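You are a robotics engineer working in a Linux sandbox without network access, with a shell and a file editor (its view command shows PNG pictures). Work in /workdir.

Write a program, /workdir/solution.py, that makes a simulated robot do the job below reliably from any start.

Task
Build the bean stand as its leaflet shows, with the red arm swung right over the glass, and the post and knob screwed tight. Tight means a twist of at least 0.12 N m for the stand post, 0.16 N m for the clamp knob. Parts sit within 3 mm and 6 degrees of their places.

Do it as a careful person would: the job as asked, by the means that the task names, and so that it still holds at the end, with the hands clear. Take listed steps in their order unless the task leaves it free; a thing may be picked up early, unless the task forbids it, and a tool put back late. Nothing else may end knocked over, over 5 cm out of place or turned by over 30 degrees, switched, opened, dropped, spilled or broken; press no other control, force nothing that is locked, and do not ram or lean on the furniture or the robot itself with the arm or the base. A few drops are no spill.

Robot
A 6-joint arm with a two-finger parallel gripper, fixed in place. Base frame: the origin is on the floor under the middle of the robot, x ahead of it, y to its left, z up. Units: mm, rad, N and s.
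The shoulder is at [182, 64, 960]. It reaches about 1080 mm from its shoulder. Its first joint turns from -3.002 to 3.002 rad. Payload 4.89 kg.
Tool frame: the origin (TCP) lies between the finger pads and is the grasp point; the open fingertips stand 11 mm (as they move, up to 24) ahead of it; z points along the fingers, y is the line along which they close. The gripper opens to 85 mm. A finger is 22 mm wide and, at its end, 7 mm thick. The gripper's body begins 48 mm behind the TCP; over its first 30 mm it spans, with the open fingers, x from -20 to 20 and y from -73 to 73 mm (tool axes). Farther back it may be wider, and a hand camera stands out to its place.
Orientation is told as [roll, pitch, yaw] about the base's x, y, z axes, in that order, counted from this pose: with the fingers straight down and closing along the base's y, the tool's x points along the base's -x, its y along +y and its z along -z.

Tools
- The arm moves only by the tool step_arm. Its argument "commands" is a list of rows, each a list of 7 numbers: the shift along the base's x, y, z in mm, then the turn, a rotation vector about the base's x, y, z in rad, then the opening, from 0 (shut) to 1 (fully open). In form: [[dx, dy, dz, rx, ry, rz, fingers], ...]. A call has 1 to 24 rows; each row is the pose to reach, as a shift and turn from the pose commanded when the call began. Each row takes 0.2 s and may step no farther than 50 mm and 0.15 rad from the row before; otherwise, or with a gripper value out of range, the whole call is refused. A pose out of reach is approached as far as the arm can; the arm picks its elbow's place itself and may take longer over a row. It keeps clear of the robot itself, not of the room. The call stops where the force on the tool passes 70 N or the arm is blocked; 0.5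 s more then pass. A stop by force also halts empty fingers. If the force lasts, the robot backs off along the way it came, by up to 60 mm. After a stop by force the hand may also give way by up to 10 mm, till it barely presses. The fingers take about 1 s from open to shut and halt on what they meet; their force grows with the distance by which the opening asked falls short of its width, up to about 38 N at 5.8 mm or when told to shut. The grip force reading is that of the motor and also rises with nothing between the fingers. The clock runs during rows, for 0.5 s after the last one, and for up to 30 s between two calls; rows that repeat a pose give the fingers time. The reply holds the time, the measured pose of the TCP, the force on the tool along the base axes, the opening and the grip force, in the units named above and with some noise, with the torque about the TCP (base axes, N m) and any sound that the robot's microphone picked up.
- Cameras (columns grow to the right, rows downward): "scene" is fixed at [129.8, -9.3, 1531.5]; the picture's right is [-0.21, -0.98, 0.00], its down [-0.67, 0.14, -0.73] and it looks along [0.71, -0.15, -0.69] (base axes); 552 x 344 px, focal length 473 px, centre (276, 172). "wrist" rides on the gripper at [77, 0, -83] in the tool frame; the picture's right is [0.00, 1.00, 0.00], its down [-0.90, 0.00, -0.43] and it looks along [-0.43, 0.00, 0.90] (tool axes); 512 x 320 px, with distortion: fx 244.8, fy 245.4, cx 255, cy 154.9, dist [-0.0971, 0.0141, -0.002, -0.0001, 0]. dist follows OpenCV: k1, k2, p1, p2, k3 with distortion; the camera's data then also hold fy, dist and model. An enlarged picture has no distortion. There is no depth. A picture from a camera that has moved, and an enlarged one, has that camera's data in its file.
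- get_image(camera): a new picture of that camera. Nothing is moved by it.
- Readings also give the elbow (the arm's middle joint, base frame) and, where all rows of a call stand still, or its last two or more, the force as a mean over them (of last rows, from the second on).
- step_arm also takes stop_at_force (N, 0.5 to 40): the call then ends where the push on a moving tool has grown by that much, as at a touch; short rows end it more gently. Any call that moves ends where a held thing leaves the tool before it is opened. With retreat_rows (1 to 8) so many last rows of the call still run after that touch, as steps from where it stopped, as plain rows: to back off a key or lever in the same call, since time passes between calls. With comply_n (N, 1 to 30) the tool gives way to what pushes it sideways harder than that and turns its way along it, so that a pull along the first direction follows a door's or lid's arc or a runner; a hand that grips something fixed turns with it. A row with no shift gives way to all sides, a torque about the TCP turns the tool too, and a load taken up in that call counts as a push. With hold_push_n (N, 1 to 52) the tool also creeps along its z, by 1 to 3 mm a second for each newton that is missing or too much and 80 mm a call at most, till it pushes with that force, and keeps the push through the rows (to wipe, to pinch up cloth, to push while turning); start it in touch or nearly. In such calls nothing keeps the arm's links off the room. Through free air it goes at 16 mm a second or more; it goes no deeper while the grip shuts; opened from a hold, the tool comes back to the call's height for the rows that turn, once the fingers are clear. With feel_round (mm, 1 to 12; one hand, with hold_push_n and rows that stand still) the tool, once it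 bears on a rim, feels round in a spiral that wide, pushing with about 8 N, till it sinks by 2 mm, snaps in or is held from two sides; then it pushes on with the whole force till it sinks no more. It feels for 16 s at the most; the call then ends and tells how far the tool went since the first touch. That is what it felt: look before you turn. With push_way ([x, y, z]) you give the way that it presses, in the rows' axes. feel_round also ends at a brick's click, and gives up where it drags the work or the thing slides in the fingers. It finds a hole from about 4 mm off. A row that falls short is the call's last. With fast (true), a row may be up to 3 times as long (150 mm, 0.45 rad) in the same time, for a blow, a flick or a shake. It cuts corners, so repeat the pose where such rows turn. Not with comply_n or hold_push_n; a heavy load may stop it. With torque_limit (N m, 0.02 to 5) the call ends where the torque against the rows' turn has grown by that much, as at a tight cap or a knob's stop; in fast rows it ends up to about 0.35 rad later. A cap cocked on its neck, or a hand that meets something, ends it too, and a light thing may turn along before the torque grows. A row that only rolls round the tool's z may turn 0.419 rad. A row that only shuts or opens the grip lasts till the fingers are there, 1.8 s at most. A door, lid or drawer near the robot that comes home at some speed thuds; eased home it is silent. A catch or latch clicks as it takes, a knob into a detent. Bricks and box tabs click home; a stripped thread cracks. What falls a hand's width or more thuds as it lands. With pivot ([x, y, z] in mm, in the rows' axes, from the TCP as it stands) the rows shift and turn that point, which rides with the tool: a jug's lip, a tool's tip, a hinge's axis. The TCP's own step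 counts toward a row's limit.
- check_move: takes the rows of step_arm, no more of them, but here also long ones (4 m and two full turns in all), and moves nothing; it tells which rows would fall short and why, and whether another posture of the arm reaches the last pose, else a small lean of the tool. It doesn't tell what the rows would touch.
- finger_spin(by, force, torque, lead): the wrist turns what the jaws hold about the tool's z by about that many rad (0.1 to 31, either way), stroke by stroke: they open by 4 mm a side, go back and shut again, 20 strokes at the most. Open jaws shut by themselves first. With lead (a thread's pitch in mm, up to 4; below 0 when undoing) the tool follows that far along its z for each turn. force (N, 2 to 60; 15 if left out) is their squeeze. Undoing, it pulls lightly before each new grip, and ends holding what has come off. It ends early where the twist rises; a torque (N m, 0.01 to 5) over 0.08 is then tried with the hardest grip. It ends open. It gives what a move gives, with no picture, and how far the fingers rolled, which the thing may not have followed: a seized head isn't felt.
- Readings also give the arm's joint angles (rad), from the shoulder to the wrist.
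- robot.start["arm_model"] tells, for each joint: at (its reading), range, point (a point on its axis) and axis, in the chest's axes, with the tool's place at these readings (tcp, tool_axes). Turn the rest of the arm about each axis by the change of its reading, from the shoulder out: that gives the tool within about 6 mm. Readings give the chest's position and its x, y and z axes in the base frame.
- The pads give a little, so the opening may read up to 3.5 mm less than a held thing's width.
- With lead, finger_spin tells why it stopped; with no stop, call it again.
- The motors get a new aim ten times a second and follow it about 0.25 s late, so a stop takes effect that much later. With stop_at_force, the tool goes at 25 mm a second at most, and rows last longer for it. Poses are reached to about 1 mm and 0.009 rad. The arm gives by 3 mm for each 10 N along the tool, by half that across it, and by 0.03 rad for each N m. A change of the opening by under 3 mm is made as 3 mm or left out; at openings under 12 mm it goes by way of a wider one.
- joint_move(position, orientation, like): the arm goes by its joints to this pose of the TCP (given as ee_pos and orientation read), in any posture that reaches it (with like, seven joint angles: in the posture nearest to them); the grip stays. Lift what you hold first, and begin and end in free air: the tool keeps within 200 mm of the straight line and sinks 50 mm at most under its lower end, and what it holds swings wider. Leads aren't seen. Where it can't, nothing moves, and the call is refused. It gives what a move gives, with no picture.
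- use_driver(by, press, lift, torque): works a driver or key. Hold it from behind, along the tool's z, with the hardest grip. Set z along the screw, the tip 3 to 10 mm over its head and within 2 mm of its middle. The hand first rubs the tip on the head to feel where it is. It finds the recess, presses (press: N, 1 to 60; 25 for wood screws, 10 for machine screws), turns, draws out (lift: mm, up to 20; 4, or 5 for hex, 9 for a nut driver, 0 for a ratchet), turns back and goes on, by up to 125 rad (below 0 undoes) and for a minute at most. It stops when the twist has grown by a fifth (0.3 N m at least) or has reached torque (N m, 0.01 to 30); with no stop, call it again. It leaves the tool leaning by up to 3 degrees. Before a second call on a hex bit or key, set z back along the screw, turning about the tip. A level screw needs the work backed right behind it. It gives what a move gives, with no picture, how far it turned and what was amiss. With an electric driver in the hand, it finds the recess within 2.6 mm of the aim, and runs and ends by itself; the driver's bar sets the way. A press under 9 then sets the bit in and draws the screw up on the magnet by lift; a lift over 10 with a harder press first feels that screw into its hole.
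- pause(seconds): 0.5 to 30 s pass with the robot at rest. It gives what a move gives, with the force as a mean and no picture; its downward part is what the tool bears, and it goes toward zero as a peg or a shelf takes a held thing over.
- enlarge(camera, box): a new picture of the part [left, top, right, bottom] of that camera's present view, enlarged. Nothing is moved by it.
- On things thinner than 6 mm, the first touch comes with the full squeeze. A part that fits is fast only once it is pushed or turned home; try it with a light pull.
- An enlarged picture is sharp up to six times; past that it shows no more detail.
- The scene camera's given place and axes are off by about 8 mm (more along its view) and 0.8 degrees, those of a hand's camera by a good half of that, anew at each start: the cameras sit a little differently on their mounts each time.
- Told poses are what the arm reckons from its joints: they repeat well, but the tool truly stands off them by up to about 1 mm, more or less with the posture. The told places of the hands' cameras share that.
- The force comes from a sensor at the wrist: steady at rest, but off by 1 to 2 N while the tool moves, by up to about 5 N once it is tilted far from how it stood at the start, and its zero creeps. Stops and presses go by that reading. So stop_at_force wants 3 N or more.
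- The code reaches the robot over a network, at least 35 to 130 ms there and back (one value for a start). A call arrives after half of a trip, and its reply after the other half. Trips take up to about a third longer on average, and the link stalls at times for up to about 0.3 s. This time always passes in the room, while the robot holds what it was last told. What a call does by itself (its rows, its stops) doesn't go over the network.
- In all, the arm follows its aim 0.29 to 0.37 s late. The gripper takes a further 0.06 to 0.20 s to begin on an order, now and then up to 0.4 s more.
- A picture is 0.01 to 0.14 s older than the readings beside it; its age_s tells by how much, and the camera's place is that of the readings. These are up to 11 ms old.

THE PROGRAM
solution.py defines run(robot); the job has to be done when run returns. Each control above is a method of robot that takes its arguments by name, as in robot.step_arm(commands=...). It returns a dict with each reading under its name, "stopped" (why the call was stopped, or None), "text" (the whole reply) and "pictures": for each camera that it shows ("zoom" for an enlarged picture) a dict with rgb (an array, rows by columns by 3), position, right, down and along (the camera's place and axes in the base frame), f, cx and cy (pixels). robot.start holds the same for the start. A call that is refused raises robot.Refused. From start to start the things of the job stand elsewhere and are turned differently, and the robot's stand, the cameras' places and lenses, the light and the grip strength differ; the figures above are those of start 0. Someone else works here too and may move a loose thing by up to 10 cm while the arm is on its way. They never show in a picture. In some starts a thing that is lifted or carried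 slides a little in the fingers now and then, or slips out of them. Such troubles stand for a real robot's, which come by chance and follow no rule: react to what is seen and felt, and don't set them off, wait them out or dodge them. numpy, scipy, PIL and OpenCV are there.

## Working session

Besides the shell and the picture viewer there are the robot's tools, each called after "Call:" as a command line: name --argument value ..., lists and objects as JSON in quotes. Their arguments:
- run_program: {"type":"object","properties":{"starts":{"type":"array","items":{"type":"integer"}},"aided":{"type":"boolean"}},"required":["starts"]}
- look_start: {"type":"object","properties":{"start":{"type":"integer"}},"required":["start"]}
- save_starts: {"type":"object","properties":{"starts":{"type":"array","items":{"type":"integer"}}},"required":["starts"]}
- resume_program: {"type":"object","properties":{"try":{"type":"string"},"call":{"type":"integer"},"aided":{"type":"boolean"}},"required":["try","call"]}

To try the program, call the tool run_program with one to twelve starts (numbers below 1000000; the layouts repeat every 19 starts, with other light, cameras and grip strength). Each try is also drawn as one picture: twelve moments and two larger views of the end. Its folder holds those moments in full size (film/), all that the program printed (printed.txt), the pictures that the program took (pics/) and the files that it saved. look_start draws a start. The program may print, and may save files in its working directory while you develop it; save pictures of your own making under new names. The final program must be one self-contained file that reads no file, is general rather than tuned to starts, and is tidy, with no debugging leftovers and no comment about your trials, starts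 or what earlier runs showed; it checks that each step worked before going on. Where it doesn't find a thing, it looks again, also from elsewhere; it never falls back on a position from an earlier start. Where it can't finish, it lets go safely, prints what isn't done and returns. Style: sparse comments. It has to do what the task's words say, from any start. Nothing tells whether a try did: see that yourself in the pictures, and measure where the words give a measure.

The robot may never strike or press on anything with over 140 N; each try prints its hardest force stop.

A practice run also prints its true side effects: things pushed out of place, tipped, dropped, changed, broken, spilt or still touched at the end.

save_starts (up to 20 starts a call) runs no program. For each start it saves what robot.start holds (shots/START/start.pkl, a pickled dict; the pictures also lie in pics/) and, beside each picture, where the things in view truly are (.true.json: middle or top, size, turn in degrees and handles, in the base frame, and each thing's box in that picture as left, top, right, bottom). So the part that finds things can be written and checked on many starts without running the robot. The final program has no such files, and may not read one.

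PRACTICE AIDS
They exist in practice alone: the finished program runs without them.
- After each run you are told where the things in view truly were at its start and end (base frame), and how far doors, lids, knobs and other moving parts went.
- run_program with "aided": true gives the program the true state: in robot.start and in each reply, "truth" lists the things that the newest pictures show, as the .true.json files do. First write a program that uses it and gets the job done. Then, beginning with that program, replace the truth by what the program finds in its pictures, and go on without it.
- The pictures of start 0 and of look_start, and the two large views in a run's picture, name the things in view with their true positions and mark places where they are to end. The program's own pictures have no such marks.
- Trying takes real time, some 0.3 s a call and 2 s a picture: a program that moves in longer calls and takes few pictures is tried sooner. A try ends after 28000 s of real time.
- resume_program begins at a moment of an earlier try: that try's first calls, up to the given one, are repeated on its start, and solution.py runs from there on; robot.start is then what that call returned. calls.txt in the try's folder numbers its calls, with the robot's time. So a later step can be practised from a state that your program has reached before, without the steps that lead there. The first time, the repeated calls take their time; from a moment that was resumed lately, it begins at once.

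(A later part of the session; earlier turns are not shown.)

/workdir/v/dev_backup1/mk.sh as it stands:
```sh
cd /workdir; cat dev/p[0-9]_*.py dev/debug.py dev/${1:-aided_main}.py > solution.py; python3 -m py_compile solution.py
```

View /workdir/v/a.png

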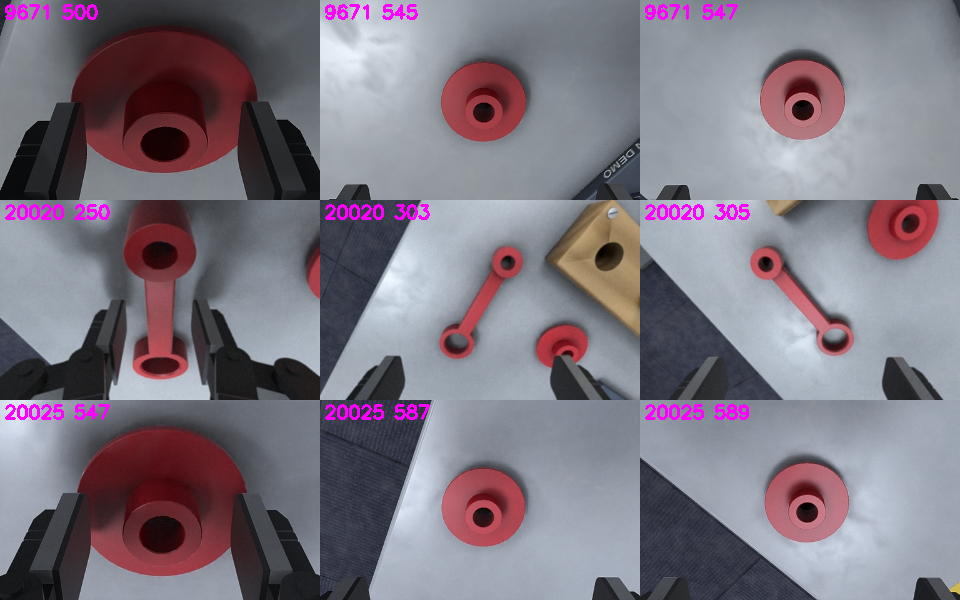

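```bash
cd /workdir && ls dev v && wc -l solution.py dev/*.py | tail -70 && cat dev/mk.sh dev/ed.py
```

```text
dev:
aided_main.py
board_main.py
cmp27.py
debug.py
drop_main.py
ed.py
exp1.py
final.py
grid.py
lib.py
main.py
mini.py
mk.sh
notes.py
nudge_main.py
old_job.py
p1_head.py
p2_shapes.py
p3_vision.py
p4_find.py
p5_motion.py
p6_scene.py
p7_job.py
replay.py
resume_main.py
seq.py
sum.sh
survey_main.py
t1.py
t10.py
t11.py
t12.py
t13.py
t14.py
t15.py
t16.py
t17.py
t18.py
t19.py
t2.py
t20.py
t21.py
t22.py
t23.py
t24.py
t25.py
t26.py
t27.py
t28.py
t29.py
t3.py
t30.py
t31.py
t32.py
t33.py
t34.py
t35.py
t36.py
t37.py
t38.py
t39.py
t4.py
t40.py
t5.py
t6.py
t7.py
t8.py
t9.py
unused.py

v:
1.txt
2.txt
a.png
all0.png
all1.png
b.png
boardpts.pkl
c.png
c0.txt
c1.txt
dev_backup1
dev_backup2
dev_backup3
dev_backup4
dev_backup5
dev_backup6
dev_backup7
final_a.py
final_b.py
final_c.py
m0.pkl
m1.pkl
probe.py
pts
r88.pkl
solution_debug.py
t37a.txt
t37b.txt
t40a.txt
t40b.txt
  2026 solution.py
    51 dev/aided_main.py
    14 dev/board_main.py
    13 dev/cmp27.py
    78 dev/debug.py
    27 dev/drop_main.py
     3 dev/ed.py
    15 dev/exp1.py
     9 dev/final.py
    14 dev/grid.py
    79 dev/lib.py
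     6 dev/main.py
    40 dev/mini.py
    10 dev/notes.py
    30 dev/nudge_main.py
   490 dev/old_job.py
   113 dev/p1_head.py
   171 dev/p2_shapes.py
   276 dev/p3_vision.py
   283 dev/p4_find.py
   185 dev/p5_motion.py
   381 dev/p6_scene.py
   638 dev/p7_job.py
    28 dev/replay.py
    23 dev/resume_main.py
    10 dev/seq.py
    15 dev/survey_main.py
    10 dev/t1.py
     8 dev/t10.py
    12 dev/t11.py
    28 dev/t12.py
    18 dev/t13.py
    20 dev/t14.py
     3 dev/t15.py
     8 dev/t16.py
    15 dev/t17.py
     8 dev/t18.py
    15 dev/t19.py
    25 dev/t2.py
     9 dev/t20.py
     8 dev/t21.py
    12 dev/t22.py
     5 dev/t23.py
     8 dev/t24.py
    23 dev/t25.py
    11 dev/t26.py
    15 dev/t27.py
    12 dev/t28.py
    20 dev/t29.py
    18 dev/t3.py
    11 dev/t30.py
    20 dev/t31.py
    14 dev/t32.py
     9 dev/t33.py
    12 dev/t34.py
     7 dev/t35.py
    19 dev/t36.py
    42 dev/t37.py
    22 dev/t38.py
    17 dev/t39.py
    48 dev/t4.py
     8 dev/t40.py
    29 dev/t5.py
    21 dev/t6.py
    17 dev/t7.py
     3 dev/t8.py
    17 dev/t9.py
    19 dev/unused.py
  5674 total
cd /workdir; cat dev/p[0-9]_*.py dev/debug.py dev/${1:-main}.py > solution.py; python3 -m py_compile solution.py
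def sub(f,a,b):
    f='/workdir/dev/'+{'H':'p1_head','P':'p2_shapes','V':'p3_vision','F':'p4_find','M':'p5_motion','S':'p6_scene','J':'p7_job'}.get(f,f)+'.py'
    s=open(f).read(); assert s.count(a)==1,(f,a,s.count(a)); open(f,'w').write(s.replace(a,b))
```

```bash
cd /workdir && grep -n "^def \|^class \|^    def " solution.py
```

```text
24:class Trouble(Exception):
28:class NoWay(Trouble):
32:class Unseen(Trouble):
36:class Dropped(Trouble):
40:def spin(rotvec):
44:def unit(v):
48:def heading(angle):
52:def wrap(angle):
56:def apart(a, b):
61:def combinations(*ticks):
65:def circle(radius, height=0.0, count=24):
71:class Frame:
76:    def outer(self, points):
79:    def inner(self, points):
82:    def __matmul__(self, other):
85:    def inverse(self):
89:    def yaw(self):
93:def upright(at, yaw=0.0):
97:def leaning(frame):
101:def stands(frame):
105:def tool_frame(pose):
110:def tip_reach(opening):
117:class Turned:
122:    def __init__(self, section, circles, x=0.0, skip=None, beads=()):
131:    def holds(self, points):
137:    def edges(self, eye):
167:    def falls(self):
180:    def skin(self):
188:class Slab:
191:    def __init__(self, x0, x1, half_width, height, ends):
201:    def holds(self, points):
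204:    def edges(self, eye):
207:    def skin(self):
212:class Shape:
215:    def __init__(self, paint, *bodies, clear=False, sunk=0.0):
226:    def hides(self, points, eye):
231:    def edges(self, eye):
292:class Mount:
295:    def __init__(self):
298:    def true(self, told):
302:class Picture:
303:    def __init__(self, data, mount, blocks):
318:    def smooth(self):
322:    def lens(self):
325:    def pixels(self, points, lens=None):
337:    def scale(self, point):
341:    def shows(self, points, margin=3):
355:    def edge_field(self, blur):
363:    def changed_since(self, earlier):
376:    def colours(self, uv, image=None):
383:def hand_blocks(opening):
395:class Match:
403:    def misses(self, frame, lens=None):
408:    def borne_out(self, frame):
412:    def stretches_seen(self, frame):
419:def outline(picture, shape, frame, others=()):
433:def edge_profiles(picture, uv, normals, reach):
443:def match_edges(picture, shape, frame, reach_mm, others=()):
459:def moved(frame, change, axes=np.eye(3)):
464:def edge_support(picture, uv, normals, blur):
471:def search(picture, shape, frame, changes, step, others=(), pivot=None, costs=0.0):
486:def slide_onto(picture, shape, frame, reach_mm, others=(), lifts=0):
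495:def robust_solve(misses, x, weights, softness, rounds):
505:def fit_part(pictures, shape, frame, doubt, reaches=(1.5, 0.8, 0.5), axes=np.eye(3), others=()):
513:    def at(x):
526:def calibrate(mount, sightings, bench):
578:def paint_matches(picture, uv, white, paints):
589:class Overview:
599:    def __init__(self, pictures, bench, white, low, high):
607:    def flatten(self, picture, white):
638:    def overlay(self, level, index, radius=0):
656:    def layer(self, level, index, radius=0):
664:    def gather(self, points, kinds):
672:    def likely_frames(self, shape, rest, taken, count):
707:def edge_merit(picture, uv, normals, blur):
713:def best_shift(pictures, shape, frame, shifts, blur):
725:def prop_up(pictures, shape, frame, bench):
739:def scour(pictures, shape, rest, place, reach):
755:def judge(pictures, shape, frame, white, others=(), reach=4.0, lift=0.0):
783:def stereo_points(left, right, contrast):
803:def surfaces(rows, known, contrast):
816:def bench_look(points, pictures):
824:def boards(points, bench):
849:class Linkage:
852:    def __init__(self, start):
868:    def bearing(self, point):
873:    def spare(self, pose):
888:    def drawn_in(self, pose, by):
891:    def within_reach(self, pose):
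901:def hand_points(opening):
918:class Relief:
924:    def __init__(self, tops, bench):
934:    def cells(self, points):
938:    def clearance(self, points):
948:    def crowding(self, points):
952:    def rise(self, points):
957:class Hand:
960:    def __init__(self, robot):
968:    def opening(self):
972:    def measured(self):
976:    def adopt(self):
984:    def follow(self, poses, **options):
1003:    def line(self, start, end, step, turn=0.125):
1012:    def go(self, *stops, step=40.0, **options):
1019:    def raised(self, height):
1022:    def climb(self, height):
1027:    def grip(self, opening):
1038:def standing_rests(name):
1042:def all_rests(name):
1047:class Scene:
1050:    def __init__(self, robot):
1061:    def skins(self, without=()):
1067:    def relief(self, without=(), astray=False):
1076:    def carried(self, slid=False):
1085:    def route(self, start, goal, step):
1115:    def travel(self, goal):
1124:    def view(self):
1131:    def expected_view(self, tool):
1138:    def close_up(self, shape, frame, margin=5.0, shift=0.0):
1151:    def screens(self, name, frame, tool=None):
1159:    def note_frame(self, name, frame):
1165:    def measure(self, name, slide=4.0, seated=False, lifts=0):
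1181:    def viewpoints(self, point):
1196:    def check_neighbours(self):
1213:    def view_from(self, radius, azimuth, tilt=0.0):
1220:    def fan(self, spread):
1227:    def views_toward(self, places):
1238:    def overview(self, pictures):
1242:    def rated(self, name, frames, pictures):
1247:    def proposals(self, name, overview, rests, on=None):
1254:    def find(self, names, pictures):
1269:    def over_base(self, name, point):
1273:    def possible_places(self, name, pictures):
1280:    def relocate(self, name, pictures):
1302:    def look_closely(self, name, guess):
1320:    def close_fits(self, name, frames, pictures):
1333:    def note_fixtures(self, rows):
1339:    def calibrate_camera(self):
1372:    def first_look(self):
1386:    def survey(self, doubtful=(), rows=None):
1409:class Grasp:
1418:class Seat:
1457:def in_hand(grasp, tilt, flip=False):
1465:def hold_tilt(hold):
1471:def pose_for(hold, foot, yaw, lean=0.0):
1479:def cheapest(options):
1484:class Job(Scene):
1485:    def __init__(self, robot):
1494:    def home(self, name):
1501:    def is_home(self, name):
1507:    def mouth(self, name):
1513:    def hover(self, name):
1517:    def look_height(self, name):
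1520:    def pose_cost(self, relief, poses, points, rise):
1531:    def choose_yaw(self, relief, hold, foot, opening, rise, yaws=None, sweep=(0.0,), sight=None, lean=0.0):
1546:    def choose_place(self, name, hold):
1557:    def choose_spot(self, name, hold, width, lean):
1583:    def choose_grasp(self, name, grasp, play, onward=None):
1603:    def choose_fallen_grasp(self, name, play):
1625:    def vantage(self, name, pose, mouth):
1642:    def measure_hold(self):
1660:    def come_down(self, name, goal):
1665:    def straddle(self, name, hold, yaw, opening):
1681:    def close_on(self, name, grasp, hold):
1687:    def pick_standing(self, name, play):
1701:    def pick_fallen(self, name, play):
1708:    def pick(self, name):
1716:    def pick_neighbour(self, name):
1723:    def drag_clear(self, name):
1744:    def look_again(self, name):
1750:    def set_down(self):
1773:    def fetch(self, name):
1786:    def bring(self, name):
1806:    def insert(self, name):
1833:    def fit(self, name):
1843:    def run_down(self, angle):
1853:    def felt_twist(self, pauses=2):
1857:    def twist(self, torque, enough=np.inf, snug=False):
1878:    def tighten(self, name):
1896:    def swing(self, angle):
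1907:    def swing_arm(self, lead=0.0):
1927:    def clamp_arm(self):
1936:    def keep_over_glass(self, name, grasp, leeway):
1951:    def begin(self):
1958:    def recover(self, name, trouble):
1974:    def persist(self, name, step):
1990:    def withdraw(self):
2005:def run(robot):
```

```bash
cd /workdir && cat dev/p1_head.py dev/p2_shapes.py
```

```text
"""Builds the bean stand: cradle, glass, post, sleeve, arm, knob, hopper, rod and cover."""
import zlib
from contextlib import suppress
from copy import copy
from dataclasses import dataclass, field
from functools import lru_cache, partial
from itertools import product

import cv2
import numpy as np
from scipy import ndimage
from scipy.spatial import ConvexHull, Delaunay, cKDTree
from scipy.spatial.transform import Rotation

UP = np.array([0.0, 0.0, 1.0])
FINGERS_DOWN = np.diag([-1.0, 1.0, -1.0])
FULL_OPENING = 85.0

# The wrist camera on its mount: place, and the picture's right, down and along, in tool axes.
LENS_AT = np.array([77.0, 0.0, -84.0])
LENS_AXES = np.array([[0.0, 1.0, 0.0], [-0.9028, 0.0, -0.43], [-0.43, 0.0, 0.9028]])


class Trouble(Exception):
    """A step did not work out."""


class NoWay(Trouble):
    """A part is out of reach, or hemmed in."""


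class Unseen(Trouble):
    """A part is out of the camera's view."""


class Dropped(Trouble):
    """The held part has left the fingers."""


def spin(rotvec):
    return Rotation.from_rotvec(rotvec).as_matrix()


def unit(v):
    return v / np.maximum(np.linalg.norm(v, axis=-1, keepdims=True), 1e-9)


def heading(angle):
    return np.array([np.cos(angle), np.sin(angle), 0.0])


def wrap(angle):
    return (angle + np.pi) % (2 * np.pi) - np.pi


def apart(a, b):
    """Horizontal distance."""
    return np.linalg.norm(np.asarray(a)[..., :2] - np.asarray(b)[..., :2], axis=-1)


def combinations(*ticks):
    return np.stack(np.meshgrid(*ticks, indexing="ij"), -1).reshape(-1, len(ticks)).astype(float)


def circle(radius, height=0.0, count=24):
    angle = (np.arange(count) + 0.5) * 2 * np.pi / count
    return np.stack([radius * np.cos(angle), radius * np.sin(angle), np.full(count, height)], -1)


@dataclass
class Frame:
    """A place and three axes (columns)."""
    at: np.ndarray
    axes: np.ndarray = field(default_factory=lambda: np.eye(3))

    def outer(self, points):
        return np.asarray(points) @ self.axes.T + self.at

    def inner(self, points):
        return (np.asarray(points) - self.at) @ self.axes

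    def __matmul__(self, other):
        return Frame(self.outer(other.at), self.axes @ other.axes)

    def inverse(self):
        return Frame(-self.at @ self.axes, self.axes.T)

    @property
    def yaw(self):
        return np.arctan2(self.axes[1, 0], self.axes[0, 0])


def upright(at, yaw=0.0):
    return Frame(np.array(at, float), spin(UP * yaw))


def leaning(frame):
    return np.arccos(np.clip(frame.axes[2, 2], -1, 1))


def stands(frame):
    return leaning(frame) < 0.2


def tool_frame(pose):
    """A pose is x, y, z, yaw and the tilt about the line along which the fingers close."""
    return Frame(np.array(pose[:3], float), spin(UP * pose[3]) @ spin([0, pose[4], 0]) @ FINGERS_DOWN)


def tip_reach(opening):
    """How far the fingertips stand ahead of the TCP."""
    return np.sqrt(57.0 ** 2 - (opening / 2 - 5.5) ** 2) - 32.4


# ---------------------------------------------------------------- shapes of the parts

class Turned:
    """A round body: its (radius, height) section, the corners that show as circles, and rolled rims."""

    GRAIN = 4.0

    def __init__(self, section, circles, x=0.0, skip=None, beads=()):
        self.section, self.circles, self.skip, self.beads = np.array(section, float), circles, skip, beads
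        self.centre = np.array([x, 0.0, 0.0])
        self.radius, self.height = self.section.max(0)
        size = np.ceil(self.section.max(0) * self.GRAIN).astype(int) + 4
        solid = np.zeros(size[::-1], np.uint8)
        cv2.fillPoly(solid, [np.round(self.section * self.GRAIN).astype(np.int32)], 1)
        self.solid = cv2.erode(solid, np.ones((3, 3), np.uint8)).astype(bool)

    def holds(self, points):
        row = np.round(points[..., 2] * self.GRAIN).astype(int)
        col = np.round(apart(points, self.centre) * self.GRAIN).astype(int)
        rows, cols = self.solid.shape
        return self.solid[np.clip(row, 0, rows - 1), np.minimum(col, cols - 1)] & (row > 0)

    def edges(self, eye):
        """Points and tangents of the circles and of the outline seen from the eye."""
        points, tangents = [], []
        for radius, height in self.circles:
            ring = circle(radius, height, int(24 + 2.4 * radius))
            if self.skip:
                ring = ring[~self.skip(ring)]
            points.append(ring + self.centre)
            tangents.append(unit(np.cross(UP, ring)))
        view = eye - self.centre
        for radius, height, thickness in self.beads:
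            ring = circle(radius, height, int(24 + 2.4 * radius))
            along = unit(np.cross(UP, ring))
            for side in (-0.5, 0.5):
                points.append(ring + self.centre + side * thickness * unit(np.cross(along, view - ring)))
                tangents.append(along)
        for (r0, h0), (r1, h1) in zip(self.section[:-1], self.section[1:]):
            if h1 - h0 < 5 or r0 == 0:
                continue
            cosine = (r0 + (r1 - r0) / (h1 - h0) * (view[2] - h0)) / max(np.hypot(*view[:2]), 1e-6)
            if abs(cosine) > 0.8:
                continue
            for side in (-1, 1):
                out = heading(np.arctan2(view[1], view[0]) + side * np.arccos(cosine))
                foot, top = out * r0 + UP * h0, out * r1 + UP * h1
                line = np.linspace(foot, top, int((h1 - h0) / 2.5) + 3)[1:-1]
                points.append(line + self.centre)
                tangents.append(np.tile(unit(top - foot), (len(line), 1)))
        return np.vstack(points), np.vstack(tangents)

    def falls(self):
        """The frames in which the body can lie on a level top, other than upright."""
        rows, columns = np.nonzero(self.solid)
        centre = np.array([0, np.average(rows, weights=columns) / self.GRAIN])
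        hull = ConvexHull(np.vstack([self.section, self.section * [-1, 1]]))
        frames = []
        for (out, up, offset), (a, b) in zip(hull.equations, hull.points[hull.simplices]):
            lean = np.arctan2(abs(out), -up)
            side = np.linalg.norm(b - a)
            if out > -1e-6 and lean > 0.5 and side > 13 and -5 < (centre - a) @ (b - a) / side < side + 5:
                frames.append(Frame(np.array([-centre[1] * np.sin(lean), 0, -offset]), spin([0, lean, 0])))
        return frames

    def skin(self):
        """Points all over the surface."""
        sides = zip(self.section, np.roll(self.section, -1, axis=0))
        steps = [step for a, b in sides if a[0] + b[0] > 0
                 for step in np.linspace(a, b, int(np.linalg.norm(b - a) / 2.5) + 1, endpoint=False)]
        return np.vstack([circle(r, h, int(2 + 2.6 * r)) for r, h in steps]) + self.centre


class Slab:
    """A box that lies on z = 0, with the edges of its top that are of use."""

    def __init__(self, x0, x1, half_width, height, ends):
        self.low, self.high = np.array([x0, -half_width, 0.0]), np.array([x1, half_width, height])
        self.height = height
        corners = np.array([[x0, -half_width, height], [x1, -half_width, height],
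                            [x1, half_width, height], [x0, half_width, height]], float)
        sides = [(corners[i], corners[(i + 1) % 4]) for i in range(0, 4, 1 if ends else 2)]
        lines = [np.linspace(a, b, 20)[2:-2] for a, b in sides]
        self.points = np.vstack(lines)
        self.tangents = np.vstack([np.tile(unit(line[-1] - line[0]), (len(line), 1)) for line in lines])

    def holds(self, points):
        return np.all((points > self.low + 0.3) & (points < self.high - 0.3), axis=-1)

    def edges(self, eye):
        return self.points, self.tangents

    def skin(self):
        x, y = (np.linspace(self.low[i], self.high[i], int((self.high[i] - self.low[i]) / 2.5) + 2) for i in (0, 1))
        return combinations(x, y, [0, self.height])


class Shape:
    """sunk: how much of its foot may be hidden in the rack. likely, sure: the shares of its outline that show it."""

    def __init__(self, paint, *bodies, clear=False, sunk=0.0):
        self.paint, self.bodies, self.clear, self.sunk = paint, bodies, clear, sunk
        self.likely, self.sure = (0.31, 0.42) if clear else (0.38, 0.5)
        self.round = len(bodies) == 1
        self.height = max(body.height for body in bodies)
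        self.skin = np.vstack([body.skin() for body in bodies])
        self.spots = self.skin[np.linspace(0, len(self.skin) - 1, 150).astype(int)]
        self.middle = (self.skin.min(0) + self.skin.max(0)) / 2
        self.length = np.ptp(self.skin, axis=0).max()
        self.falls = bodies[0].falls() if self.round else []

    def hides(self, points, eye):
        steps = np.concatenate([np.arange(0.7, 8, 0.7), np.arange(8, 110, 2.0), np.arange(110, 220, 5.0)])
        rays = points[:, None] + unit(eye - points)[:, None] * steps[:, None]
        return np.any([body.holds(rays).any(1) for body in self.bodies], axis=0)

    def edges(self, eye):
        points, tangents = (np.vstack(x) for x in zip(*(body.edges(eye) for body in self.bodies)))
        seen = np.ones(len(points), bool) if self.clear else ~self.hides(points, eye)
        return points[seen], tangents[seen]


SPAN = 100.0  # from the post's axis to the glass's
PLATE_TOP = 14.0
SHAPES = {
    "base": Shape(
        "slate",
        Turned([(29.9, 0), (33.3, 0), (33.3, 18.7), (31, 18.7), (29.9, 17.6)], [(33.3, 18.7), (29.9, 17.6)], x=SPAN),
        Turned([(0, 13), (3.9, 13), (3.9, 22.1), (3, 23.2), (0, 23.2)], [(3, 23.2), (3.9, 22.1)]),
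        Slab(-40, 150, 50, PLATE_TOP, ends=True)),
    "cradle": Shape(
        "blue",
        Turned([(0, 0), (28.9, 0), (28.9, 24), (26.3, 24), (25.55, 23.3), (25.55, 3), (0, 3)],
               [(28.9, 24), (25.55, 23.3), (28.8, 0.6)])),
    "glass": Shape(
        "pale",
        Turned([(0, 0), (23.5, 0), (27.6, 63.5), (29, 65), (28.2, 66), (0, 66)], [(26.8, 63.8), (23.35, 0)],
               beads=[(28.15, 65.05, 1.9)]),
        clear=True),
    "post": Shape(
        "steel",
        Turned([(0, 0), (9.95, 0), (9.95, 70.8), (6, 70.8), (6, 119.8), (3.9, 121), (3.9, 131), (3, 132.2), (0, 132.2)],
               [(9.95, 0), (9.95, 11.1), (9.95, 12.25), (9.95, 70.6), (6, 119.8), (3, 132.2)]),
        sunk=32),
    "sleeve": Shape(
        "black",
        Turned([(6.45, 0), (10.9, 0), (10.9, 30), (7.3, 30), (6.45, 29.2)], [(10.9, 30), (6.45, 29.2), (10.9, 0.4)])),
    "arm": Shape(
        "red",
        Turned([(6.4, 0), (12.95, 0), (12.95, 22), (6.4, 22)], [(12.95, 22), (6.4, 22)]),
        Turned([(13.1, 0), (18.95, 0), (18.95, 14), (14.1, 14), (13.1, 13)], [(18.95, 14), (13.1, 13)],
               x=SPAN, skip=lambda p: (p[:, 0] < -15) & (np.abs(p[:, 1]) < 8)),
        Slab(11, 82, 7, 14, ends=False)),
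    "knob": Shape(
        "black",
        Turned([(0, 0), (8, 0), (8, 4.3), (17.7, 4.3), (17.7, 19.4), (15.7, 21.3), (0, 21.3)],
               [(15.7, 21.3), (17.6, 19.4), (17.7, 4.3), (8, 0)])),
    "hopper": Shape(
        "white",
        Turned([(8, 0), (12.5, 0), (12.5, 30), (17, 30), (17, 34), (28, 50.4), (28, 85), (24.6, 85), (24.6, 51),
                (13, 34), (8, 34)], [(27.95, 85), (24.6, 84.8), (28, 50.4), (17, 30), (12.5, 0)])),
    "rod": Shape(
        "yellow",
        Turned([(0, 0), (7.7, 0), (7.7, 11.8), (11.5, 11.8), (11.5, 15.8), (6, 15.8), (6, 103.3), (4.3, 105), (0, 105)],
               [(11.5, 15.8), (11.4, 11.8), (6, 103.3), (4.3, 105)])),
    "cover": Shape(
        "red",
        Turned([(6.85, 0), (23.5, 0), (23.5, 6.2), (28.45, 6.2), (28.45, 10.1), (11.8, 10.1), (11.8, 24), (6.85, 24)],
               [(28.45, 10.1), (28.4, 6.2), (11.8, 24), (6.85, 24), (23.5, 0), (6.85, 0)])),
}
```

```bash
cd /workdir && cat dev/p5_motion.py; sed -n 1,200p dev/p6_scene.py
```

```text
# ---------------------------------------------------------------- the arm and the room

class Linkage:
    """The arm's reach, from its model."""

    def __init__(self, start):
        model = start["arm_model"]
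        point = np.array(model["point"]) + start["chest position"]
        axis = np.array(model["axis"])
        tcp = np.array(model["tcp"]) + start["chest position"]

        def gap(i, j):
            return np.linalg.norm(np.cross(point[j] - point[i], axis[i]))

        self.pivot = np.array([*point[0][:2], point[1][2]])
        self.length = gap(1, 3) + gap(3, 4)
        self.sideways = (point[6] - point[0]) @ axis[1]
        self.wrist = abs((point[6] - point[4]) @ axis[5])
        self.hand = abs((tcp - point[5]) @ axis[6])
        self.roll_limit = min(np.abs(model["range"][6]))

    def bearing(self, point):
        """The first joint's angle with the wrist over that point."""
        out = np.asarray(point)[:2] - self.pivot[:2]
        return np.arctan2(out[1], out[0]) - np.arcsin(min(self.sideways / np.hypot(*out), 1.0))

    def spare(self, pose):
        """The length left before the elbow is straight; below zero the pose is not to be had."""
        tool = tool_frame(pose)
        centre = tool.outer([0, 0, -self.hand])
        bearing = self.bearing(centre)
        across = heading(bearing + np.pi / 2)
        link = unit(np.cross(across, tool.axes[:, 2]))
        out = centre + self.wrist * link - self.pivot
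        stretch = np.linalg.norm(out - (out @ across) * across)
        roll = np.arctan2(np.cross(across, tool.axes[:, 1]) @ tool.axes[:, 2], across @ tool.axes[:, 1])
        roll = bearing - pose[3] + wrap(roll - bearing + pose[3])
        if abs(roll) > self.roll_limit - 0.1 or stretch < 0.4 * self.length:
            return -1.0
        return self.length - 3.0 - stretch

    def drawn_in(self, pose, by):
        return pose - [*(unit(pose[:2] - self.pivot[:2]) * by), 0, 0, 0]

    def within_reach(self, pose):
        """The pose, drawn in toward the robot as far as the reach demands."""
        for _ in range(4):
            spare = self.spare(pose)
            if spare >= 0:
                break
            pose = self.drawn_in(pose, 0.5 - 1.1 * spare)
        return pose


def hand_points(opening):
    """Points on the outside of the gripper, its camera and the wrist, in tool axes."""
    half, tip = opening / 2, tip_reach(opening)
    boxes = [(-20, 20, 0, 72, -100, -60), (-20, 20, 0, 45, -60, -48),
             (-20, 20, half, min(half + 42, 75), -60, tip - 55), (-16, 16, half, half + 31, tip - 55, tip - 38),
             (-11, 11, half, half + 14, tip - 38, tip - 7), (-11, 11, half, half + 7, tip - 7, tip),
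             (64, 104, 0, 23, -122, -85), (38, 64, 0, 15, -130, -108), (-58, -34, 0, 19, -125, -84)]
    points = [circle(radius, z) for radius, z in ((38, -100), (40, -140), (42, -180), (60, -200), (60, -290))]
    for box in boxes:
        ticks = [np.linspace(a, b, int((b - a) / 9) + 2) for a, b in np.reshape(box, (3, 2))]
        block = np.stack(np.meshgrid(*ticks, indexing="ij"), -1)
        outer = np.ones(block.shape[:3], bool)
        outer[1:-1, 1:-1, :-1] = False
        points += [block[outer], block[outer] * [1, -1, 1]]
    return np.vstack(points)


class Relief:
    """The height of whatever stands on the bench, grown by several margins."""

    CELL, CORNER, CELLS = 2.0, np.array([100.0, -800.0]), (600, 800)
    MARGINS = (0, 3, 6, 10, 15, 22)

    def __init__(self, tops, bench):
        self.bench = bench
        height = np.full(self.CELLS, -1e3, np.float32)
        np.maximum.at(height, self.cells(tops), tops[:, 2])
        self.grown = []
        for margin in self.MARGINS:
            size = 2 * int(np.ceil(margin / self.CELL)) + 3
            disc = cv2.getStructuringElement(cv2.MORPH_ELLIPSE, (size, size))
            self.grown.append(np.maximum(cv2.dilate(height, disc) + 0.7 * margin, bench + 1))

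    def cells(self, points):
        index = np.round((points[:, :2] - self.CORNER) / self.CELL).astype(int)
        return tuple(np.clip(index, 0, np.array(self.CELLS) - 1).T)

    def clearance(self, points):
        """The widest margin that all the points keep; below zero, they would strike something."""
        cells = self.cells(points)
        room = -1
        for margin, grown in zip(self.MARGINS, self.grown):
            if np.any(points[:, 2] < grown[cells]):
                break
            room = margin
        return room

    def crowding(self, points):
        """The share, over all margins, of the points that do not keep them."""
        return np.mean([points[:, 2] < grown[self.cells(points)] for grown in self.grown])

    def rise(self, points):
        """How far the points have to be raised to keep the widest margin."""
        return float(np.max(np.maximum(self.grown[-1][self.cells(points)], self.bench + 12) - points[:, 2]))


class Hand:
    """Moves the tool through absolute poses, and keeps track of the pose that was commanded."""

    def __init__(self, robot):
        self.robot, self.linkage = robot, Linkage(robot.start)
        self.reading = robot.start
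        self.order = self.opening / FULL_OPENING
        self.pose = np.zeros(5)
        self.adopt()

    @property
    def opening(self):
        return min(float(self.reading["grip_width"]), FULL_OPENING)

    @property
    def measured(self):
        turn = Rotation.from_euler("xyz", self.reading["orientation"]).as_matrix()
        return Frame(np.array(self.reading["ee_pos"], float), turn @ FINGERS_DOWN)

    def adopt(self):
        """Takes the measured pose for the commanded one."""
        self.aim = self.measured
        _, tilt, yaw = self.reading["orientation"]
        joints = self.reading["joint angles"]
        near = joints[0] - joints[-1]
        self.pose = np.array([*self.aim.at, near + wrap(yaw - near), tilt])

    def follow(self, poses, **options):
        """Runs through the poses, one to a row. Returns whether the last was reached unhindered."""
        for first in range(0, len(poses), 22):
            part = poses[first:first + 22]
            rows = []
            for pose in part:
                frame = tool_frame(pose)
                turn = Rotation.from_matrix(frame.axes @ self.aim.axes.T).as_rotvec()
                rows.append([*map(float, frame.at - self.aim.at), *map(float, turn), float(self.order)])
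            self.reading = self.robot.step_arm(commands=rows, **options)
            self.pose, self.aim = np.array(part[-1]), tool_frame(part[-1])
            text = self.reading["text"]
            if self.reading["stopped"] or "stopped in row" in text or "out of reach" in text:
                self.adopt()
                if "left the tool" in text:
                    raise Dropped("the part slipped out of the fingers")
                return False
        return True

    def line(self, start, end, step, turn=0.125):
        """Poses from start to end, eased at both ends and at most step mm and turn rad apart."""
        way = np.asarray(end, float) - start
        rows = max(np.linalg.norm(way[:3]) / step, np.hypot(*way[3:]) / turn)
        count = int(np.ceil(rows + 1.5)) if rows > 1 else 1
        pace = np.minimum(np.minimum(np.arange(1, count + 1), np.arange(count, 0, -1)) / 2, 1.0)
        pace = pace if pace.sum() >= rows else np.ones(count)
        return list(start + np.outer(np.cumsum(pace) / pace.sum(), way))

    def go(self, *stops, step=40.0, **options):
        poses = [self.pose]
        for stop in stops:
            if not np.allclose(poses[-1], stop, atol=1e-3):
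                poses += self.line(poses[-1], stop, step)
        return self.follow(poses[1:] + poses[-1:], **options)

    def raised(self, height):
        return self.pose + [0, 0, height, 0, 0]

    def climb(self, height):
        """Goes straight up to that height, as far as the reach lets it."""
        top = self.raised(max(height - self.pose[2], 0))
        self.follow([self.linkage.within_reach(pose) for pose in self.line(self.pose, top, 25.0)])

    def grip(self, opening):
        self.order = float(np.clip(opening / FULL_OPENING, 0, 1))
        self.follow([self.pose] * 3)


# ---------------------------------------------------------------- what stands where

PLAINEST_FIRST = ("base", "hopper", "cradle", "cover", "arm", "knob", "sleeve", "rod", "glass", "post")
FOOT_HEIGHTS = {"hopper": [0.0, 6.0], "rod": [24.0, 0.0], "post": [3.0]}  # of the parts that may stand in the rack


def standing_rests(name):
    return [Frame(UP * height) for height in FOOT_HEIGHTS.get(name, [0.0])]


def all_rests(name):
    """A sleeve on its head is as good as one on its foot."""
    return standing_rests(name) + [rest for rest in SHAPES[name].falls if name != "sleeve" or rest.axes[2, 2] > -0.9]


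class Scene:
    """What is known of the bench and the parts, and the ways to look at them and to get past them."""

    def __init__(self, robot):
        self.robot, self.hand, self.mount = robot, Hand(robot), Mount()
        self.linkage = self.hand.linkage
        self.survey_height = self.linkage.pivot[2] + 120
        self.bench = self.white = None
        self.frames = {}
        self.fixtures = np.empty((0, 3))
        self.held, self.hold = None, None
        self.done = []
        self.first_views, self.far_views = [], []

    def skins(self, without=()):
        return np.vstack([np.empty((0, 3))] + [frame.outer(SHAPES[name].skin) for name, frame in self.frames.items()
                                               if name not in (self.held, *without)])

    # ---- moving

    def relief(self, without=(), astray=False):
        """astray: each loose part also counts wherever someone may have moved it."""
        tops = [self.fixtures, self.skins(without)]
        for name, frame in self.frames.items():
            if astray and name not in ("base", "post", "rod", self.held, *self.done):
                top = frame.outer(SHAPES[name].skin)[:, 2].max()
                tops += [circle(r, top, 2 * r) + frame.at * [1, 1, 0] for r in (40, 70, 100)]
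        return Relief(np.vstack(tops), self.bench)

    def carried(self, slid=False):
        """Points on the hand and on what it holds, in tool axes. slid: also where that may have slid to."""
        points = [hand_points(self.hand.opening)]
        if self.held:
            part = self.hold.outer(SHAPES[self.held].skin[::9])
            slack = np.clip(tip_reach(self.hand.opening) - part[:, 2].min() - 10, 0, 40)
            points += [part, part + UP * slack] if slid else [part]
        return np.vstack(points)

    def route(self, start, goal, step):
        """Poses that lead to the goal over everything on the way, but no higher than that needs."""
        smeared, relief = self.relief(astray=True), self.relief()
        slid, points = self.carried(slid=True), self.carried()
        best = (np.inf, None)
        for tuck in (0, 50, 110, 180):
            level = self.bench
            for _ in range(6):
                ends = [np.array([*pose[:2], max(pose[2], level), *pose[3:]]) for pose in (start, goal)]
                corners = [start, ends[0], *(self.linkage.drawn_in(end, tuck) for end in ends if tuck), ends[1], goal]
                legs = [[self.linkage.within_reach(pose) for pose in self.hand.line(a, b, 12.0, 0.07)]
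                        for a, b in zip(corners[:-1], corners[1:])]
                across = [pose for leg in [legs[0][-1:], *legs[1:-1]] for pose in leg]
                rises = np.array([smeared.rise(tool_frame(pose).outer(slid)) for pose in across])
                if rises.max() < 1:
                    break
                level = max(pose[2] + rise for pose, rise in zip(across, rises) if rise >= 1)
            else:
                continue
            bent = [pose for leg, end in ((legs[0], start), (legs[-1], goal)) for pose in leg if apart(pose, end) > 2]
            cost = max(level - min(start[2], goal[2]), 0) + 0.6 * tuck
            if cost < best[0] and all(relief.clearance(tool_frame(pose).outer(points)) > 0 for pose in bent):
                best = (cost, corners)
            if best[0] < 0.6 * tuck + 90:
                break
        if best[1] is None:
            raise Trouble("no way within reach")
        return [self.linkage.within_reach(pose) for a, b in zip(best[1][:-1], best[1][1:])
                if not np.allclose(a, b, atol=0.01) for pose in self.hand.line(a, b, step)] + [goal] * 2

    def travel(self, goal):
        if not self.hand.follow(self.route(self.hand.pose, goal, 32.0 if self.held else 42.0)):
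            raise Trouble("the arm was stopped on its way")
        if np.linalg.norm(self.hand.measured.at - goal[:3]) > 1.0:
            self.hand.adopt()
            self.hand.go(goal)

    # ---- looking

    def view(self):
        blocks = hand_blocks(self.hand.opening)
        if self.held:
            points = self.hold.outer(SHAPES[self.held].skin)
            blocks.append((points.min(0) - 3, points.max(0) + 3))
        return Picture(self.robot.get_image(camera="wrist")["pictures"]["wrist"], self.mount, blocks)

    def expected_view(self, tool):
        """The picture's geometry with the tool at that frame."""
        lens = tool @ Frame(LENS_AT, LENS_AXES.T)
        data = dict(self.robot.start["pictures"]["wrist"], position=lens.at, right=lens.axes[:, 0],
                    down=lens.axes[:, 1], along=lens.axes[:, 2])
        return Picture(data, self.mount, hand_blocks(self.hand.opening))

    def close_up(self, shape, frame, margin=5.0, shift=0.0):
        """An enlarged picture of a part, with room for it to have shifted so."""
        whole = self.expected_view(self.hand.measured)
        points = frame.outer(outline(whole, shape, frame)[0])
        if len(points) < 12:
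            raise Unseen("the part is out of view")
        uv = np.clip(whole.pixels(np.vstack([points, points + shift])), 0, whole.size)
        half = (uv.max(0) - uv.min(0)) / 2 + margin * whole.scale(points.mean(0)) + 2
        half = whole.size / 2 * np.clip((2 * half / whole.size).max(), 1 / 6, 0.98)
        middle = np.clip((uv.max(0) + uv.min(0)) / 2, half + 1, whole.size - half - 1)
        box = [int(v) for v in (*(middle - half), *(middle + half))]
        return Picture(self.robot.enlarge(camera="wrist", box=box)["pictures"]["zoom"], self.mount, whole.blocks)

    def screens(self, name, frame, tool=None):
        """The other parts that may hide some of this one."""
        near = [(SHAPES[other], where) for other, where in self.frames.items()
                if other not in (name, self.held) and not SHAPES[other].clear and apart(where.at, frame.at) < 200]
        if self.held and tool:
            near.append((SHAPES[self.held], tool @ self.hold))
        return near

    def note_frame(self, name, frame):
        if name == "base":
            for other in self.done:
                self.frames[other] = frame @ self.frames["base"].inverse() @ self.frames[other]
        self.frames[name] = frame

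    def measure(self, name, slide=4.0, seated=False, lifts=0):
        """Fits a part that is about where it is thought to be in an enlarged picture, and notes its frame."""
        shape, frame = SHAPES[name], self.frames[name]
        picture = self.close_up(shape, frame, slide + 3)
        others = self.screens(name, frame, picture.tool)
        frame = slide_onto(picture, shape, frame, slide, others, lifts)
        seated = seated or name in self.done
        lean = 0.03 if seated and name in ("arm", "hopper", "rod", "cover") else 0.0
        turn = 0.0 if shape.round and stands(frame) else 0.03
        doubt = [2, 2, 1.5 if seated else 0.3, lean, lean, turn]
        frame, share, _ = fit_part([picture], shape, frame, doubt, others=others)
        note("measure", name, picture, shape, frame, share, others, np.degrees(frame.axes[:2, 2]), frame.at - self.frames[name].at)
        if share < 0.3:
            raise Trouble(f"the {name} is not where it was expected")
        self.note_frame(name, frame)
        return frame

    def viewpoints(self, point):
        """Poses from which the camera looks down on that point from near by, best first."""
        relief, points, found = self.relief(), self.carried(), []
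        for turn in np.arange(-7, 8) * 0.4:
            pose = np.array([*point + UP * 110, self.linkage.bearing(point) + turn, 0.0])
            pose = self.linkage.within_reach(pose)
            pose[2] += max(relief.rise(tool_frame(pose).outer(points)), 0)
            pose = self.linkage.within_reach(pose)
            tool = tool_frame(pose)
            view = self.expected_view(tool)
            if self.linkage.spare(pose) >= 0 and relief.clearance(tool.outer(points)) >= 10 and view.shows(point):
                hidden = relief.clearance(np.linspace(point, view.lens.at, 30)[9:]) < 0
                found.append((np.linalg.norm(view.lens.at - point) + 150 * hidden + 10 * abs(turn), pose))
        return [pose for _, pose in sorted(found, key=lambda option: option[0])]

    def check_neighbours(self):
        """Makes sure that the loose parts in view still stand where they stood."""
        picture, relief = self.view(), Relief(self.fixtures, self.bench)
        for name, frame in self.frames.items():
            shape = SHAPES[name]
            sight = np.linspace(frame.outer(shape.middle), picture.lens.at, 30)[3:]
            in_view = picture.shows(frame.outer(shape.spots)).mean() >= 0.8 and relief.clearance(sight) >= 0
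            if name in (*self.done, "post") or not in_view:
                continue
            others = self.screens(name, frame)
            if len(outline(picture, shape, frame, others)[0]) > 0.7 * len(outline(picture, shape, frame)[0]):
                score = judge([picture], shape, frame, self.white, others)[0]
                log("  neighbour", name, score)
                if score < 0.15:
                    raise Trouble(f"the {name} is not where it was")

    # ---- surveying

    def view_from(self, radius, azimuth, tilt=0.0):
        at = self.linkage.pivot + radius * heading(azimuth)
        pose = self.linkage.within_reach(np.array([*at[:2], self.survey_height, azimuth, tilt]))
        if not self.hand.go(pose, step=32.0 if self.held else 45.0):
            raise Trouble("the arm was stopped while looking round")
        return self.view()

    def fan(self, spread):
        """Two rows of pictures, from arcs so near the robot that nothing can be in the way."""
        self.hand.climb(self.survey_height)
        return [[self.view_from(radius, azimuth)
                 for azimuth in way * np.linspace(-spread, spread, int(spread * (radius - 77) / 42) + 2)]
                for radius, way in ((440, 1), (600, -1))]

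    def views_toward(self, places):
        """Rows of pictures from just short of these places."""
```

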